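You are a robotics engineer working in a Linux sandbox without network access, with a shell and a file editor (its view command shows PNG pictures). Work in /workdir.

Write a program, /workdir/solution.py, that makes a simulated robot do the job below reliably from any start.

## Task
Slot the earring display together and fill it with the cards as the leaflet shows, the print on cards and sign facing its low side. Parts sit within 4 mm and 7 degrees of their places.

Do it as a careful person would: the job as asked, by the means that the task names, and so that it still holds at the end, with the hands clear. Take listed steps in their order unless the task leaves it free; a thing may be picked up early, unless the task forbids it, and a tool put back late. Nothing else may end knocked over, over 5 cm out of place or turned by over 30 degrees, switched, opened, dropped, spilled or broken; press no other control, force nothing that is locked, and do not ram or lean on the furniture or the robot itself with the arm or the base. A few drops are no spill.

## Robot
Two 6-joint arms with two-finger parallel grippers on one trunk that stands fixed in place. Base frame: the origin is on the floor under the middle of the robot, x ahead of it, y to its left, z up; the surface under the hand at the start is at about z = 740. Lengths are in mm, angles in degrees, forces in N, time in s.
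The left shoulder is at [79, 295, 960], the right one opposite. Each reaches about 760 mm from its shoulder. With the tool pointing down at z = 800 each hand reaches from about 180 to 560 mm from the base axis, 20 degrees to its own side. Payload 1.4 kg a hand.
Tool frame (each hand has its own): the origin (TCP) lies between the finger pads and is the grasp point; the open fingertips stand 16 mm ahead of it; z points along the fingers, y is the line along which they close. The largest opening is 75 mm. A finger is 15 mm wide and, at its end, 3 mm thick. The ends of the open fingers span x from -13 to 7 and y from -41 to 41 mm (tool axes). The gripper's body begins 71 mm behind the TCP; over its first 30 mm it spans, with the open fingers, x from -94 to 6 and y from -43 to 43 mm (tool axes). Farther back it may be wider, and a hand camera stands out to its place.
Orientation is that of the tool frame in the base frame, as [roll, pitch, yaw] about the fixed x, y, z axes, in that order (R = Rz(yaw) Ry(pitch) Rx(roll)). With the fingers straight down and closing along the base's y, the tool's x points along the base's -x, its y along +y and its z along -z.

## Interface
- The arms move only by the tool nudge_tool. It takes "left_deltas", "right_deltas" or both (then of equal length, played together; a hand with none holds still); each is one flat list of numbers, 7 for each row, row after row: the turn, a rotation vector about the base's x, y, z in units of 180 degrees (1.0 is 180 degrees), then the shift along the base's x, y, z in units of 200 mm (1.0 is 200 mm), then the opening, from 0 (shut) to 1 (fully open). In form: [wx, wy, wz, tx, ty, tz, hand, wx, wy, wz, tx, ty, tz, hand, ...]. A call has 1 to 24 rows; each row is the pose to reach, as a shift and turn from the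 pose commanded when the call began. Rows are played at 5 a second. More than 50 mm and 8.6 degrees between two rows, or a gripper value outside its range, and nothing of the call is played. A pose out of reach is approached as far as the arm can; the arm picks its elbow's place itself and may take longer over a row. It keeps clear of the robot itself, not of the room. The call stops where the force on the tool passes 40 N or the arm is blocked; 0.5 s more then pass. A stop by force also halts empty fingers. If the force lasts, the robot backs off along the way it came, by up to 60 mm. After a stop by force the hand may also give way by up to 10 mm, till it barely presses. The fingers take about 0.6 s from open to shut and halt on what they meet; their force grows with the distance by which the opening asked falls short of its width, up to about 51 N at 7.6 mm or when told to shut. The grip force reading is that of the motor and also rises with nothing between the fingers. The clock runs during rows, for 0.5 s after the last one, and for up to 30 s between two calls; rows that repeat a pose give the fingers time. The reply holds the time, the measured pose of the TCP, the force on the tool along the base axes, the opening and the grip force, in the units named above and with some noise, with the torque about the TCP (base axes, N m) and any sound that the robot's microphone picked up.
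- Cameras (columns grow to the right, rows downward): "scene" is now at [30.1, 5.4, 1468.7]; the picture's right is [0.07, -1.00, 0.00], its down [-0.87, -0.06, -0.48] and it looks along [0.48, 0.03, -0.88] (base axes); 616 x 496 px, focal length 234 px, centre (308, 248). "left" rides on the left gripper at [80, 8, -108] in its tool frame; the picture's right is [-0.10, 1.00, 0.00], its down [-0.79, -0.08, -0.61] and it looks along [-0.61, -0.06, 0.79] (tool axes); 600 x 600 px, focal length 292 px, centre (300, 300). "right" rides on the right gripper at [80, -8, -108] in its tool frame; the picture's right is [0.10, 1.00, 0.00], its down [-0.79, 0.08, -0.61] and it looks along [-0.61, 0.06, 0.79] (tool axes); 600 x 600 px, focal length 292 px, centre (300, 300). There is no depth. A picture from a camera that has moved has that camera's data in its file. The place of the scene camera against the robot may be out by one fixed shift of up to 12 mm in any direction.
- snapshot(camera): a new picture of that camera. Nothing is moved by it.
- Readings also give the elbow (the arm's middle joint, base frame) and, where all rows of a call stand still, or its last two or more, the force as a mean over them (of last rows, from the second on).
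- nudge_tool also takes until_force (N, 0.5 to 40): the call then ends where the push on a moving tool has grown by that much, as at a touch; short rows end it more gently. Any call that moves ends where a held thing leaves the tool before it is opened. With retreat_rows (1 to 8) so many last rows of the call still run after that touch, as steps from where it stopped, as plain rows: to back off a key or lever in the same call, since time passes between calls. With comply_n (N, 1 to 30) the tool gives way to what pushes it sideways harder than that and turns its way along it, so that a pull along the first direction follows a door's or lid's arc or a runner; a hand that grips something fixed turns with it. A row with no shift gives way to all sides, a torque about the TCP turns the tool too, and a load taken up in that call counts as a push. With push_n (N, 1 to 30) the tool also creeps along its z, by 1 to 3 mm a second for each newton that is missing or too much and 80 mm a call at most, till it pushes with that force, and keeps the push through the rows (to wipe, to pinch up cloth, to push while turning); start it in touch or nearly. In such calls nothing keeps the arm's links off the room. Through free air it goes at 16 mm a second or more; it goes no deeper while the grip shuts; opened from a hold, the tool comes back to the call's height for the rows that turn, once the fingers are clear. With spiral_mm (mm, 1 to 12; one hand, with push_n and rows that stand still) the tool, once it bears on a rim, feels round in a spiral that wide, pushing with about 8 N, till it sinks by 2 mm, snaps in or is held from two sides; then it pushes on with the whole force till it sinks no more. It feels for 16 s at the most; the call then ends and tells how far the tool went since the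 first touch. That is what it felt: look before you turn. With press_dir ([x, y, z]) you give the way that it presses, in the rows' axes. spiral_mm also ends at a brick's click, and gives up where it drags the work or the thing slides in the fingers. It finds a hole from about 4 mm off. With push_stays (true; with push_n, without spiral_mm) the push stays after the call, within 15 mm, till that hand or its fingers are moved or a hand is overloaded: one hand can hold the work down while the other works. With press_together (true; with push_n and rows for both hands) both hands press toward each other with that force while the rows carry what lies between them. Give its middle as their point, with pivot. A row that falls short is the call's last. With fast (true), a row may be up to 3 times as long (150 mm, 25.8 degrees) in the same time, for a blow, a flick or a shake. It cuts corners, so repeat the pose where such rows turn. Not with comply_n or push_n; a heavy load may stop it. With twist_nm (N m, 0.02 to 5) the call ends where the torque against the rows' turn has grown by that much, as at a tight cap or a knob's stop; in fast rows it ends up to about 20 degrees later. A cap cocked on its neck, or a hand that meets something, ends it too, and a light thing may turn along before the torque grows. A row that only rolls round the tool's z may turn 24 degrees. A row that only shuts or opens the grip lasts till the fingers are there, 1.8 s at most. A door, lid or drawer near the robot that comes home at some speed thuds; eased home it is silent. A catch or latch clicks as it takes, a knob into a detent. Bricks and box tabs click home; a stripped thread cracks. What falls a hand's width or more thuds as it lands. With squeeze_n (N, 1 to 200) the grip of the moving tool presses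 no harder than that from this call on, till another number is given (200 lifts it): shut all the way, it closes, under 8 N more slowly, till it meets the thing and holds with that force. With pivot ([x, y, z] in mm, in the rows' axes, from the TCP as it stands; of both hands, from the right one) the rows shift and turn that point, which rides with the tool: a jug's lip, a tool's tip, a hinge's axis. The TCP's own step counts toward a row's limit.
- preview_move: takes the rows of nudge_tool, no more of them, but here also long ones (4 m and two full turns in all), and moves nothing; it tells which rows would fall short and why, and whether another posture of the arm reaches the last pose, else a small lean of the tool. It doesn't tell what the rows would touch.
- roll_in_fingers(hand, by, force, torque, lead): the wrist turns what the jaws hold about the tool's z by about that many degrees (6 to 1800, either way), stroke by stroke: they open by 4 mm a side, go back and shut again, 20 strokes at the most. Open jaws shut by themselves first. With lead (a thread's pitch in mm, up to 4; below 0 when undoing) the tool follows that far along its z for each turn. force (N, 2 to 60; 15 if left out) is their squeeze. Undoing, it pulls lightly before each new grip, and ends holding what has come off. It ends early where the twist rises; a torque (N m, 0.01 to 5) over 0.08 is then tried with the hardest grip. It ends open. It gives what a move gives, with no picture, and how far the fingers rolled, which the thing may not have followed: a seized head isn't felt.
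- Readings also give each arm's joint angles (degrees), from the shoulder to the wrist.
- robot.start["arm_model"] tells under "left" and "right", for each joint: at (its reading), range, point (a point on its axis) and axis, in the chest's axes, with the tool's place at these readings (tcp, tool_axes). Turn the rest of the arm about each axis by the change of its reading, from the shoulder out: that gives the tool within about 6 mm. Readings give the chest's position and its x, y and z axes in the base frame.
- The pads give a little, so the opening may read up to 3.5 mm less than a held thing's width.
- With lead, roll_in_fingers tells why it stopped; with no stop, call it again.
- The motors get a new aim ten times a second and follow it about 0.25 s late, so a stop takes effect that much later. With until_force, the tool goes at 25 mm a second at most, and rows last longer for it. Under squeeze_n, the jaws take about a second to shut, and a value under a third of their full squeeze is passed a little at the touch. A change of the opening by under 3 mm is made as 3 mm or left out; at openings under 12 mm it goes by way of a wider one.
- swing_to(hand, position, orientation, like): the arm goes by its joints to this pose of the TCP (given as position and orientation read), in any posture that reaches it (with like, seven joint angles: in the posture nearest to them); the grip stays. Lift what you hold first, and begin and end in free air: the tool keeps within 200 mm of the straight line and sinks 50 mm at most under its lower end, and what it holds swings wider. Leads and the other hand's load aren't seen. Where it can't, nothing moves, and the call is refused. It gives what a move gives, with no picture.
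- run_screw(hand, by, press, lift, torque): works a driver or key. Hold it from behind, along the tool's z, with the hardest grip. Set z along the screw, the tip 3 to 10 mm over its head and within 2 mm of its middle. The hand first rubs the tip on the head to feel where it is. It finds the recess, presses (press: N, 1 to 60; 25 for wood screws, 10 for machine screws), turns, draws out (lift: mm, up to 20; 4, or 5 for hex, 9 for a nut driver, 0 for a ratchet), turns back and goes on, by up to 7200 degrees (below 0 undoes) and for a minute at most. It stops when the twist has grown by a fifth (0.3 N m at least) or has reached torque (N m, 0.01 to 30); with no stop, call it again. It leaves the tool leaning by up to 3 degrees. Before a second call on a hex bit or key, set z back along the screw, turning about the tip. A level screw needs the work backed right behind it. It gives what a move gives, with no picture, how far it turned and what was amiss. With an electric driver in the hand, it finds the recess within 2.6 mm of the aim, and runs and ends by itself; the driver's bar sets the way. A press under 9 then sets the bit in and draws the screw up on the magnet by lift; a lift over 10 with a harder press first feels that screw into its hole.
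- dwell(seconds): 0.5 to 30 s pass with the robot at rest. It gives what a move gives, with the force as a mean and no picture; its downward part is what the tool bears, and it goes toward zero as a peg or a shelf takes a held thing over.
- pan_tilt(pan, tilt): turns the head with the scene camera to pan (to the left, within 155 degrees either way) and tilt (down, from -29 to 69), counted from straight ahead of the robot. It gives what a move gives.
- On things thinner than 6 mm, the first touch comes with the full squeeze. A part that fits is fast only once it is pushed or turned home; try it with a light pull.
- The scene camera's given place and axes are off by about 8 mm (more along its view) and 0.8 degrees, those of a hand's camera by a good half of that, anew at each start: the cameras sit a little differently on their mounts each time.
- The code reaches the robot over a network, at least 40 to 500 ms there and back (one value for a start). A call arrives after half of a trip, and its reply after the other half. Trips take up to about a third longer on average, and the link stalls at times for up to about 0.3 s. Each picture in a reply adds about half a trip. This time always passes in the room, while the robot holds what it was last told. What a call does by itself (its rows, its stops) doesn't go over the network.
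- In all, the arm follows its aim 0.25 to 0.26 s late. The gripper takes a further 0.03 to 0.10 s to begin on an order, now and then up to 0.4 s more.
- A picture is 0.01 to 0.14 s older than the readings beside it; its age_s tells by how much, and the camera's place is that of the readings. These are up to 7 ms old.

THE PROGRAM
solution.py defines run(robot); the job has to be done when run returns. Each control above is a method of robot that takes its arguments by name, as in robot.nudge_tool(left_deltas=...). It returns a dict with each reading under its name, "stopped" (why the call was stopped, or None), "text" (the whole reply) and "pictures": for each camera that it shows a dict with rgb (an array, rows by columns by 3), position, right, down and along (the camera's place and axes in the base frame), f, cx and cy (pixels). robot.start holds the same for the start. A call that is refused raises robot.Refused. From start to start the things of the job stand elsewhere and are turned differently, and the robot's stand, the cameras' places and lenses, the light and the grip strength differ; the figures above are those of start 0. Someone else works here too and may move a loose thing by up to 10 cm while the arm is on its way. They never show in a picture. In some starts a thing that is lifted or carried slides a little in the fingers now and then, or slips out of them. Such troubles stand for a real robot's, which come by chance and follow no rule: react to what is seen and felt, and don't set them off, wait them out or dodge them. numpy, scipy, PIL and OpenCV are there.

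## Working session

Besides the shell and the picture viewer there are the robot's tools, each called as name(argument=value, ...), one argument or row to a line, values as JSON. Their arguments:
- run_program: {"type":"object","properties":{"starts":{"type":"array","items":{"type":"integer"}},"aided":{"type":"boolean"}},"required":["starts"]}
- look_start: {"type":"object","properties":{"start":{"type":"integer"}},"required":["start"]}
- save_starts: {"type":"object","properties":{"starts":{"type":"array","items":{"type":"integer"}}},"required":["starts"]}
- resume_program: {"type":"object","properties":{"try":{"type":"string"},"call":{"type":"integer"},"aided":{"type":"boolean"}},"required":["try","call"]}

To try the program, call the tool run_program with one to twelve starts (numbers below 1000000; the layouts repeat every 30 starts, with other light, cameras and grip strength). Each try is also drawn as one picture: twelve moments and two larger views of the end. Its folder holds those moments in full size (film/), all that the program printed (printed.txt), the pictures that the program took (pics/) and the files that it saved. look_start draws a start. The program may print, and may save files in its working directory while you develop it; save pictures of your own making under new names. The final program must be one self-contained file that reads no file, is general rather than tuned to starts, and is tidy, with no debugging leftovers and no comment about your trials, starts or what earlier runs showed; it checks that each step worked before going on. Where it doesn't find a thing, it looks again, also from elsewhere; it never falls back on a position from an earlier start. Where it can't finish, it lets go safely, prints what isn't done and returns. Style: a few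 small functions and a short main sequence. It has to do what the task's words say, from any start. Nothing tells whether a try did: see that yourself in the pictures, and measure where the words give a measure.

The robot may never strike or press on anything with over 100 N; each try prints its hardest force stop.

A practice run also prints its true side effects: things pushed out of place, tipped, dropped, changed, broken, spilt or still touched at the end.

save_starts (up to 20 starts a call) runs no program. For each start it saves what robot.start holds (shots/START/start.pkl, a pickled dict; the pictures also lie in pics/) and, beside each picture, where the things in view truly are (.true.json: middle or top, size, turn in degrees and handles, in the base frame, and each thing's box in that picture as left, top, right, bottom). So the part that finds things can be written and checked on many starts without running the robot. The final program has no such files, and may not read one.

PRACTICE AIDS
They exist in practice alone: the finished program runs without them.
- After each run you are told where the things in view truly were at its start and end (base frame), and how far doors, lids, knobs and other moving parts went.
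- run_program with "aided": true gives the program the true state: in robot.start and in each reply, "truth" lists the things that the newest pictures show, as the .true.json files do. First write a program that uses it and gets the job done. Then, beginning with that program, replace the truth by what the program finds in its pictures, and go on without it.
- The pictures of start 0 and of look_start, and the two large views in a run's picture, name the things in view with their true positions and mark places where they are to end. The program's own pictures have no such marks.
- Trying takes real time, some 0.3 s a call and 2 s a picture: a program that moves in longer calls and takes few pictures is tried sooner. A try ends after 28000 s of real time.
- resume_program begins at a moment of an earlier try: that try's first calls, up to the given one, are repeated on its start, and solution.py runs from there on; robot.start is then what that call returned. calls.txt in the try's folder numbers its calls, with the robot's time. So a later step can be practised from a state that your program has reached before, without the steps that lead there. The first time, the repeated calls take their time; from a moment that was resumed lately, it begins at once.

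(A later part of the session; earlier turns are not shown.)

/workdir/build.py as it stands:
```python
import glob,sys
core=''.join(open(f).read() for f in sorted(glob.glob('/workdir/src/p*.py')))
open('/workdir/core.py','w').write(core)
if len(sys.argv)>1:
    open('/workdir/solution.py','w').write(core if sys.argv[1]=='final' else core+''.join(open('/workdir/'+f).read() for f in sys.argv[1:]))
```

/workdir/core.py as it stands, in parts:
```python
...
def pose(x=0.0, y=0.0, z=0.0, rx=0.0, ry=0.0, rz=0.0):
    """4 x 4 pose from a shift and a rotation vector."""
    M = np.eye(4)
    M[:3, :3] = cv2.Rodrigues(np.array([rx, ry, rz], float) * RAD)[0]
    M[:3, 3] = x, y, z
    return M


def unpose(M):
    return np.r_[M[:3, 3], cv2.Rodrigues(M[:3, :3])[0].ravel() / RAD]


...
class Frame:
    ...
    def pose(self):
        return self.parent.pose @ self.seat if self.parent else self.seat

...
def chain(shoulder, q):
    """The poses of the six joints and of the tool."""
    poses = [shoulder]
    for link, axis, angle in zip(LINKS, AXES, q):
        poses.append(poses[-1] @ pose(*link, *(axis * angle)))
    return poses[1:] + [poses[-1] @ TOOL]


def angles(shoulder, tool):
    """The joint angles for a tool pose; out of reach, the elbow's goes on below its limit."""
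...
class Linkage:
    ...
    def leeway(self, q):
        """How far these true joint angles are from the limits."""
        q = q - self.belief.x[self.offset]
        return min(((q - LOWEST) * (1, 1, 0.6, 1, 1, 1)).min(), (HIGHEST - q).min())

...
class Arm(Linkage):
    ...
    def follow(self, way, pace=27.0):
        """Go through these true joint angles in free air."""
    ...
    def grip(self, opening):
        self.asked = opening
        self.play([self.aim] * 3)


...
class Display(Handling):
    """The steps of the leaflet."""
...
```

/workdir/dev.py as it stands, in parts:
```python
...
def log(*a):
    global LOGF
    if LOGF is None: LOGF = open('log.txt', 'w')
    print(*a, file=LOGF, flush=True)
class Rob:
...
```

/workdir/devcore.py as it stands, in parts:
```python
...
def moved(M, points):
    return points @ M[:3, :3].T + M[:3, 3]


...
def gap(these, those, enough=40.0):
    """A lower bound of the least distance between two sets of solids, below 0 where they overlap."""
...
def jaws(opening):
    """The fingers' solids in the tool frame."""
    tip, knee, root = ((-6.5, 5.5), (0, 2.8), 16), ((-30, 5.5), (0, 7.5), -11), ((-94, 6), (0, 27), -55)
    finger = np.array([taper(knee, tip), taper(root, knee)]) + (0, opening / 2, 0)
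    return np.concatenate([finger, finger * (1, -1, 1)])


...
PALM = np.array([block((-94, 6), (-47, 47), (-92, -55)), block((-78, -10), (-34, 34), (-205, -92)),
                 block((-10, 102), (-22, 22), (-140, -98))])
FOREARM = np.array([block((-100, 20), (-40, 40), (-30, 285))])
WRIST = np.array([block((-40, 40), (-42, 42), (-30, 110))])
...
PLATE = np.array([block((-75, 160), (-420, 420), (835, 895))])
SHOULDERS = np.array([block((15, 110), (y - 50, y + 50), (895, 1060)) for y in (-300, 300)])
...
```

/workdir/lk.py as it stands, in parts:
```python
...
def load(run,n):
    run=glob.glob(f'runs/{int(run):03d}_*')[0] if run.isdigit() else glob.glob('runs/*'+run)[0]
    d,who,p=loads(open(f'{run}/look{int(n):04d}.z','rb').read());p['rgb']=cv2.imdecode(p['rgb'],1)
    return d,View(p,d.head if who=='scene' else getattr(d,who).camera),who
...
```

```bash
cd /workdir && grep -l preview *.py; grep -n "preview" -B12 -A8 $(grep -l preview *.py | head -1) | head -60; ls runs | head -60 | tr '\n' ' '
```

```text
e4.py
1-def run(robot):
2-    rob = Rob(robot); d = Display(rob); arm = d.right
3-    q0 = angles(arm.shoulder, pose(320, -100, 930) @ pose(rz=60) @ pose(ry=180))
4-    arm.follow([q0]); rng = np.random.default_rng(0); out = []
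5-    def ask(tool, w):
6-        start = chain(arm.shoulder, arm.aim)[-1]; rows = []
7-        for T in (pose(70, 0, 40) @ tool, tool): rows += [*unpose(T @ inv(start))[3:] / 180, *(T - start)[:3, 3] / 200, w / 75]
8:        return rob.preview_move(right_deltas=[float(v) for v in rows])['text']
9-    for w in (75, 32, 0):
10-        arm.grip(w); res = []
11-        for lean in (0, 16, 24, 32, 40, 48):
12-            lo, hi = 140, 268
13-            while hi - lo > 2:
14-                x = (lo + hi) / 2
15-                if 'no clear' in ask(pose(x, -57, 740, rz=90) @ leaning(lean) @ pose(z=21) @ pose(ry=180), w): lo = x
16-                else: hi = x
002_start1 004_start0 005_start9 006_start9 007_start0 007_start12 007_start13 007_start14 007_start2 007_start20 007_start23 007_start28 007_start4 007_start5 007_start6 007_start7 008_start14 008_start9 009_start0 010_start0 011_start0 011_start13 011_start16 011_start23 011_start4 011_start6 012_start13 012_start4 013_start0 013_start4 013_start9 014_start0 015_start0 016_start0 017_start0 018_start0 019_start0 020_start13 021_start13 022_start0 022_start13 022_start19 022_start28 022_start3 022_start8 023_start13 023_start19 023_start25 023_start28 023_start3 023_start8 024_start19 024_start25 024_start3 
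```

```bash
cd /workdir && cat e4.py | tail -8; cat > e5.py <<'E'
def run(robot):
    rob = Rob(robot); d = Display(rob); rng = np.random.default_rng(1); out = []
    for arm in d.arms[::-1]:
        s = np.sign(arm.shoulder[1, 3])
        arm.follow([angles(arm.shoulder, pose(330, 100 * s, 930) @ pose(rz=-60 * s) @ pose(ry=180))])
        def ask(tool, w):
            start = chain(arm.shoulder, arm.aim)[-1]; rows = []
            for T in (pose(50, 0, 20) @ tool, tool): rows += [*unpose(T @ inv(start))[3:] / 180, *(T - start)[:3, 3] / 200, w / 75]
            return rob.preview_move(**{arm.name + '_deltas': [float(v) for v in rows]})['text']
        for w in (32, 17):
            arm.grip(w); n = 0
            while n < 22:
                M = pose(0, s * rng.uniform(-20, 200), rng.choice([760, 760, 790, 820, 850, 880, 910]), rz=rng.choice([-90, 90]) + rng.uniform(-12, 12)) 
                M = M @ pose(rx=rng.uniform(0, 42) * np.sign(M[1, 0])) @ pose(ry=180 + rng.uniform(-28, 28))
                if min(arm.leeway(angles(arm.shoulder, pose(x) @ M)) for x in (165, 215, 280)) < 3: continue
                n += 1; lo, hi = 150, 246; why = ''
                while hi - lo > 2:
                    x = (lo + hi) / 2; t = ask(pose(x) @ M, w)
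                    if 'no clear' in t or 'short' in t and 'body' in t: lo = x; why = t
                    else: hi = x; ok = t
                out.append((arm.name, w, pose(hi) @ M, why)); 
                if n == 1: log(why); log(ok)
        arm.follow([arm.rest])
    pickle.dump(out, open('cal.pkl', 'wb'))
E
python3 build.py dev.py e5.py
```

```text
            res.append((lean, hi))
        log(w, res)
    arm.grip(20); BIG = np.array([block((-75, 160), (-420, 420), (835, 895))])
    while len(out) < 700:
        tool = pose(*rng.uniform((150, -350, 755), (350, 50, 1020))) @ pose(0, 0, 0, *rng.normal(0, 25, 2)) @ pose(rz=rng.uniform(-180, 180)) @ pose(ry=180)
        q = angles(arm.shoulder, tool)
        if arm.leeway(q) > 5 and -5 < gap(arm.body(q, jaws(20)), BIG, 80) < 55: out.append((q, ask(tool, 20)))
    pickle.dump(out, open('out.pkl', 'wb'))
```

run_program(
  starts=[13],
)

```text
start 13: the program ran to its end; ended at 64 s after 538 calls; force stops 0; side effects: none; picture: runs/025_start13/film.png
truly, at the start (base frame, mm): display base middle [397.0, -9.0, 751.0], turned -22.0 degrees; stepped side middle [403.0, -247.0, 834.0], turned -81.0 degrees; stepped side middle [412.0, -298.0, 834.0], turned -81.0 degrees; slotted rail middle [396.0, 425.0, 749.0], turned -174.0 degrees; slotted rail middle [171.0, -57.0, 749.0], turned -89.0 degrees; slotted rail middle [232.0, 271.0, 749.0], turned 94.0 degrees; green earring card middle [368.0, 235.0, 775.0], turned -88.0 degrees; green earring card middle [307.0, 298.0, 775.0], turned -88.0 degrees; green earring card middle [428.0, 171.0, 775.0], turned -88.0 degrees; yellow earring card middle [312.0, 167.0, 775.0], turned -88.0 degrees; yellow earring card middle [423.0, 303.0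, 775.0], turned -88.0 degrees; yellow earring card middle [365.0, 301.0, 775.0], turned -88.0 degrees; red earring card middle [426.0, 237.0, 775.0], turned -88.0 degrees; red earring card middle [370.0, 169.0, 775.0], turned -88.0 degrees; red earring card middle [310.0, 232.0, 775.0], turned -88.0 degrees; blue sign middle [395.0, -195.0, 768.0], turned -171.0 degrees
truly, at the end (base frame, mm): display base middle [397.0, -9.0, 751.0], turned -22.0 degrees; stepped side middle [403.0, -247.0, 834.0], turned -81.0 degrees; stepped side middle [412.0, -298.0, 834.0], turned -81.0 degrees; slotted rail middle [396.0, 425.0, 749.0], turned -174.0 degrees; slotted rail middle [232.0, 271.0, 749.0], turned 94.0 degrees; green earring card middle [368.0, 235.0, 775.0], turned -88.0 degrees; green earring card middle [307.0, 298.0, 775.0], turned -88.0 degrees; green earring card middle [428.0, 171.0, 775.0], turned -88.0 degrees; yellow earring card middle [312.0, 167.0, 775.0], turned -88.0 degrees; yellow earring card middle [423.0, 303.0, 775.0], turned -88.0 degrees; yellow earring card middle [365.0, 301.0, 775.0], turned -88.0 degrees; red earring card middle [426.0, 237.0, 775.0], turned -88.0 degrees; red earring card middle [370.0, 169.0, 775.0], turned -88.0 degrees; red earring card middle [310.0, 232.0, 775.0], turned -88.0 degrees; blue sign middle [395.0, -195.0, 768.0], turned -171.0 degrees; green bangle middle [220.0, -514.0, 744.0], turned 133.0 degrees
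```

```bash
cd /workdir && head -12 runs/025_start13/log.txt | cut -c1-300; cat > x.py <<'E'
from devcore import *
out=pickle.load(open('runs/025_start13/cal.pkl','rb'))
rows=[]
for name,w,T,why in out:
    sh=pose(60,300 if name=='left' else -300,960);q=angles(sh,T);p=chain(sh,q)
    b=np.concatenate([moved(p[6], jaws(w)), moved(p[6], PALM), moved(p[3], WRIST), moved(p[2], FOREARM)])
    g=np.array([gap(x[None],PLATE,80) for x in b]);s=gap(b[:-1],SHOULDERS,80)
    rows.append((T[2,3],name[0],w,round(T[0,3]),round(np.degrees(np.arcsin(abs(T[2,1])))),g,s))
for r in sorted(rows,key=lambda r:r[0]):
    g=r[5];print(int(r[0]),*r[1:5],'tip%.0f root%.0f palm%.0f motor%.0f cam%.0f wr%.0f fa%.0f sh%.0f'%(min(g[0],g[2]),min(g[1],g[3]),*g[4:],r[6]))
E
python3 x.py
```

```text
right hand would fall short: row 2 (row 2: the arm would meet the robot's body; short by 3.0 mm and 0.0 degrees; no clear posture reaches the last pose from here; it does with the tool turned by [-4.0, -14.0, -2.0] degrees about the base axes)
every row is in reach
right hand would fall short: row 2 (row 2: the arm would meet the robot's body; short by 3.0 mm and 0.0 degrees; no clear posture reaches the last pose from here; it does with the tool turned by [-15.0, 3.0, 1.0] degrees about the base axes)
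every row is in reach
left hand would fall short: row 2 (row 2: the arm would meet the robot's body; short by 3.0 mm and 0.0 degrees; no clear posture reaches the last pose from here)
every row is in reach
left hand would fall short: row 2 (row 2: the arm would meet the robot's body; short by 4.0 mm and 0.0 degrees; no clear posture reaches the last pose from here)
every row is in reach
760 r 32 184 23 tip44 root2 palm-2 motor26 cam18 wr23 fa30 sh80
760 r 32 188 41 tip50 root7 palm22 motor35 cam66 wr52 fa59 sh67
760 r 32 177 27 tip54 root7 palm1 motor30 cam42 wr32 fa13 sh67
760 r 32 176 33 tip47 root0 palm3 motor36 cam24 wr45 fa18 sh73
760 r 32 186 21 tip47 root1 palm-3 motor24 cam8 wr19 fa28 sh80
760 r 17 201 3 tip52 root3 palm-9 motor3 cam-4 wr-14 fa35 sh80
760 r 17 186 10 tip61 root14 palm-11 motor10 cam9 wr4 fa26 sh80
760 r 17 162 41 tip54 root4 palm2 motor38 cam39 wr50 fa-10 sh80
760 r 17 186 11 tip55 root1 palm-10 motor11 cam18 wr-1 fa36 sh75
760 r 17 170 32 tip53 root0 palm-5 motor28 cam15 wr42 fa11 sh80
760 r 17 178 18 tip59 root12 palm-10 motor16 cam14 wr15 fa23 sh77
760 l 32 200 8 tip60 root16 palm1 motor14 cam30 wr-5 fa17 sh78
760 l 32 183 27 tip51 root0 palm-3 motor28 cam49 wr36 fa10 sh80
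760 l 32 207 5 tip60 root11 palm-4 motor14 cam33 wr-1 fa45 sh66
760 l 32 178 30 tip47 root2 palm0 motor32 cam13 wr41 fa26 sh55
760 l 32 192 14 tip54 root1 palm-3 motor21 cam12 wr15 fa28 sh80
760 l 32 171 39 tip43 root-2 palm5 motor40 cam27 wr53 fa7 sh66
760 l 32 168 41 tip50 root13 palm2 motor37 cam55 wr47 fa-4 sh80
760 l 17 189 11 tip55 root4 palm-8 motor12 cam20 wr0 fa31 sh80
760 l 17 204 5 tip62 root14 palm-4 motor13 cam31 wr1 fa30 sh80
760 l 17 168 36 tip52 root-0 palm-2 motor33 cam14 wr45 fa12 sh72
760 l 17 194 2 tip62 root22 palm-9 motor8 cam11 wr-12 fa-3 sh61
760 l 17 171 26 tip57 root5 palm-9 motor22 cam12 wr30 fa16 sh80
760 l 17 164 36 tip56 root12 palm-7 motor27 cam45 wr36 fa24 sh78
790 r 32 196 7 tip30 root2 palm-2 motor17 cam26 wr-0 fa16 sh76
790 r 32 184 39 tip12 root13 palm22 motor58 cam53 wr69 fa22 sh77
790 r 17 177 34 tip26 root9 palm7 motor40 cam55 wr43 fa4 sh80
790 r 17 177 41 tip20 root17 palm18 motor53 cam59 wr65 fa17 sh80
790 r 17 202 0 tip25 root-5 palm-16 motor1 cam25 wr22 fa64 sh80
790 r 17 176 34 tip26 root1 palm-9 motor24 cam48 wr37 fa20 sh55
790 r 17 177 24 tip28 root7 palm-3 motor24 cam37 wr24 fa18 sh80
790 l 32 195 7 tip20 root-4 palm-8 motor12 cam29 wr21 fa64 sh79
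790 l 32 219 9 tip30 root0 palm-4 motor16 cam45 wr2 fa42 sh75
790 l 17 176 37 tip23 root9 palm11 motor44 cam52 wr56 fa21 sh80
790 l 17 176 33 tip17 root7 palm4 motor37 cam32 wr48 fa39 sh80
790 l 17 176 25 tip28 root5 palm-4 motor26 cam20 wr34 fa32 sh80
820 r 32 189 15 tip6 root-5 palm-9 motor20 cam33 wr46 fa80 sh80
820 r 32 186 21 tip3 root6 palm2 motor27 cam40 wr41 fa73 sh80
820 r 32 188 35 tip2 root13 palm16 motor50 cam34 wr62 fa59 sh80
820 r 32 196 3 tip13 root-4 palm-8 motor11 cam20 wr52 fa80 sh45
820 r 17 178 15 tip3 root-2 palm-13 motor19 cam25 wr42 fa75 sh80
820 r 17 178 16 tip3 root-2 palm-13 motor12 cam10 wr45 fa80 sh55
820 l 32 189 35 tip4 root14 palm18 motor52 cam38 wr60 fa51 sh68
820 l 32 188 38 tip2 root16 palm25 motor60 cam65 wr69 fa33 sh80
820 l 32 188 30 tip9 root12 palm13 motor44 cam41 wr53 fa65 sh62
820 l 32 186 16 tip3 root-3 palm-7 motor17 cam13 wr53 fa80 sh63
820 l 17 188 8 tip9 root-13 palm-24 motor12 cam21 wr59 fa80 sh45
820 l 17 182 13 tip7 root-4 palm-15 motor8 cam-0 wr52 fa80 sh80
820 l 17 180 14 tip5 root-4 palm-15 motor8 cam-2 wr50 fa80 sh80
850 r 32 192 6 tip6 root-19 palm-23 motor15 cam42 wr52 fa80 sh80
850 r 32 188 29 tip3 root0 palm-3 motor28 cam54 wr51 fa80 sh80
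850 r 17 182 34 tip3 root12 palm5 motor38 cam58 wr51 fa56 sh55
850 r 17 180 12 tip3 root-14 palm-21 motor21 cam42 wr60 fa80 sh58
850 r 17 182 33 tip3 root14 palm13 motor45 cam52 wr50 fa69 sh69
850 l 32 186 38 tip1 root14 palm23 motor56 cam69 wr64 fa70 sh54
850 l 32 184 4 tip2 root-13 palm5 motor43 cam51 wr80 fa80 sh60
850 l 32 194 14 tip7 root-17 palm-21 motor1 cam29 wr27 fa62 sh78
850 l 32 188 32 tip3 root11 palm12 motor44 cam32 wr58 fa80 sh80
850 l 32 188 28 tip3 root6 palm2 motor32 cam53 wr39 fa68 sh52
850 l 17 178 14 tip4 root-7 palm-11 motor31 cam-5 wr72 fa80 sh51
850 l 17 182 37 tip2 root2 palm-7 motor28 cam57 wr42 fa65 sh43
850 l 17 180 27 tip2 root10 palm3 motor32 cam46 wr61 fa80 sh56
850 l 17 177 11 tip2 root-12 palm-3 motor39 cam17 wr80 fa80 sh80
850 l 17 182 32 tip3 root13 palm9 motor42 cam40 wr55 fa80 sh80
880 r 32 162 40 tip-18 root3 palm-2 motor34 cam31 wr70 fa80 sh67
880 r 32 159 33 tip-20 root2 palm4 motor44 cam37 wr80 fa80 sh64
880 r 32 152 11 tip-29 root-11 palm-3 motor39 cam69 wr77 fa80 sh65
880 r 32 159 34 tip-20 root1 palm1 motor42 cam25 wr80 fa80 sh49
880 r 32 152 16 tip-27 root-1 palm23 motor65 cam54 wr80 fa80 sh80
880 r 32 158 32 tip-21 root-0 palm-0 motor41 cam9 wr80 fa80 sh42
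880 r 17 152 11 tip-24 root-4 palm27 motor69 cam54 wr80 fa80 sh80
880 r 17 160 36 tip-19 root-4 palm-5 motor35 cam22 wr80 fa80 sh76
880 r 17 152 4 tip-24 root-4 palm35 motor75 cam70 wr80 fa80 sh29
880 r 17 152 6 tip-25 root-10 palm14 motor55 cam76 wr80 fa80 sh80
880 l 32 153 28 tip-22 root-4 palm-8 motor33 cam57 wr70 fa80 sh8
880 l 32 156 31 tip-21 root2 palm8 motor47 cam52 wr79 fa80 sh33
880 l 32 160 38 tip-19 root-8 palm-18 motor18 cam41 wr35 fa74 sh32
880 l 32 152 17 tip-27 root-2 palm21 motor63 cam42 wr80 fa80 sh24
880 l 17 152 27 tip-26 root-3 palm32 motor69 cam75 wr80 fa80 sh56
880 l 17 154 17 tip-21 root-4 palm19 motor61 cam34 wr80 fa80 sh21
880 l 17 160 3 tip-16 root-7 palm28 motor67 cam80 wr80 fa80 sh4
880 l 17 152 13 tip-23 root-4 palm24 motor66 cam44 wr80 fa80 sh16
910 r 32 152 1 tip-2 root16 palm37 motor77 cam80 wr80 fa80 sh80
910 r 32 152 5 tip-0 root21 palm60 motor80 cam66 wr80 fa80 sh80
910 r 32 152 11 tip2 root21 palm60 motor80 cam80 wr80 fa80 sh70
910 r 17 152 13 tip-4 root20 palm54 motor80 cam70 wr80 fa80 sh68
910 r 17 152 17 tip-4 root21 palm60 motor80 cam80 wr80 fa80 sh49
910 l 17 152 18 tip-5 root17 palm45 motor80 cam51 wr80 fa80 sh80
```

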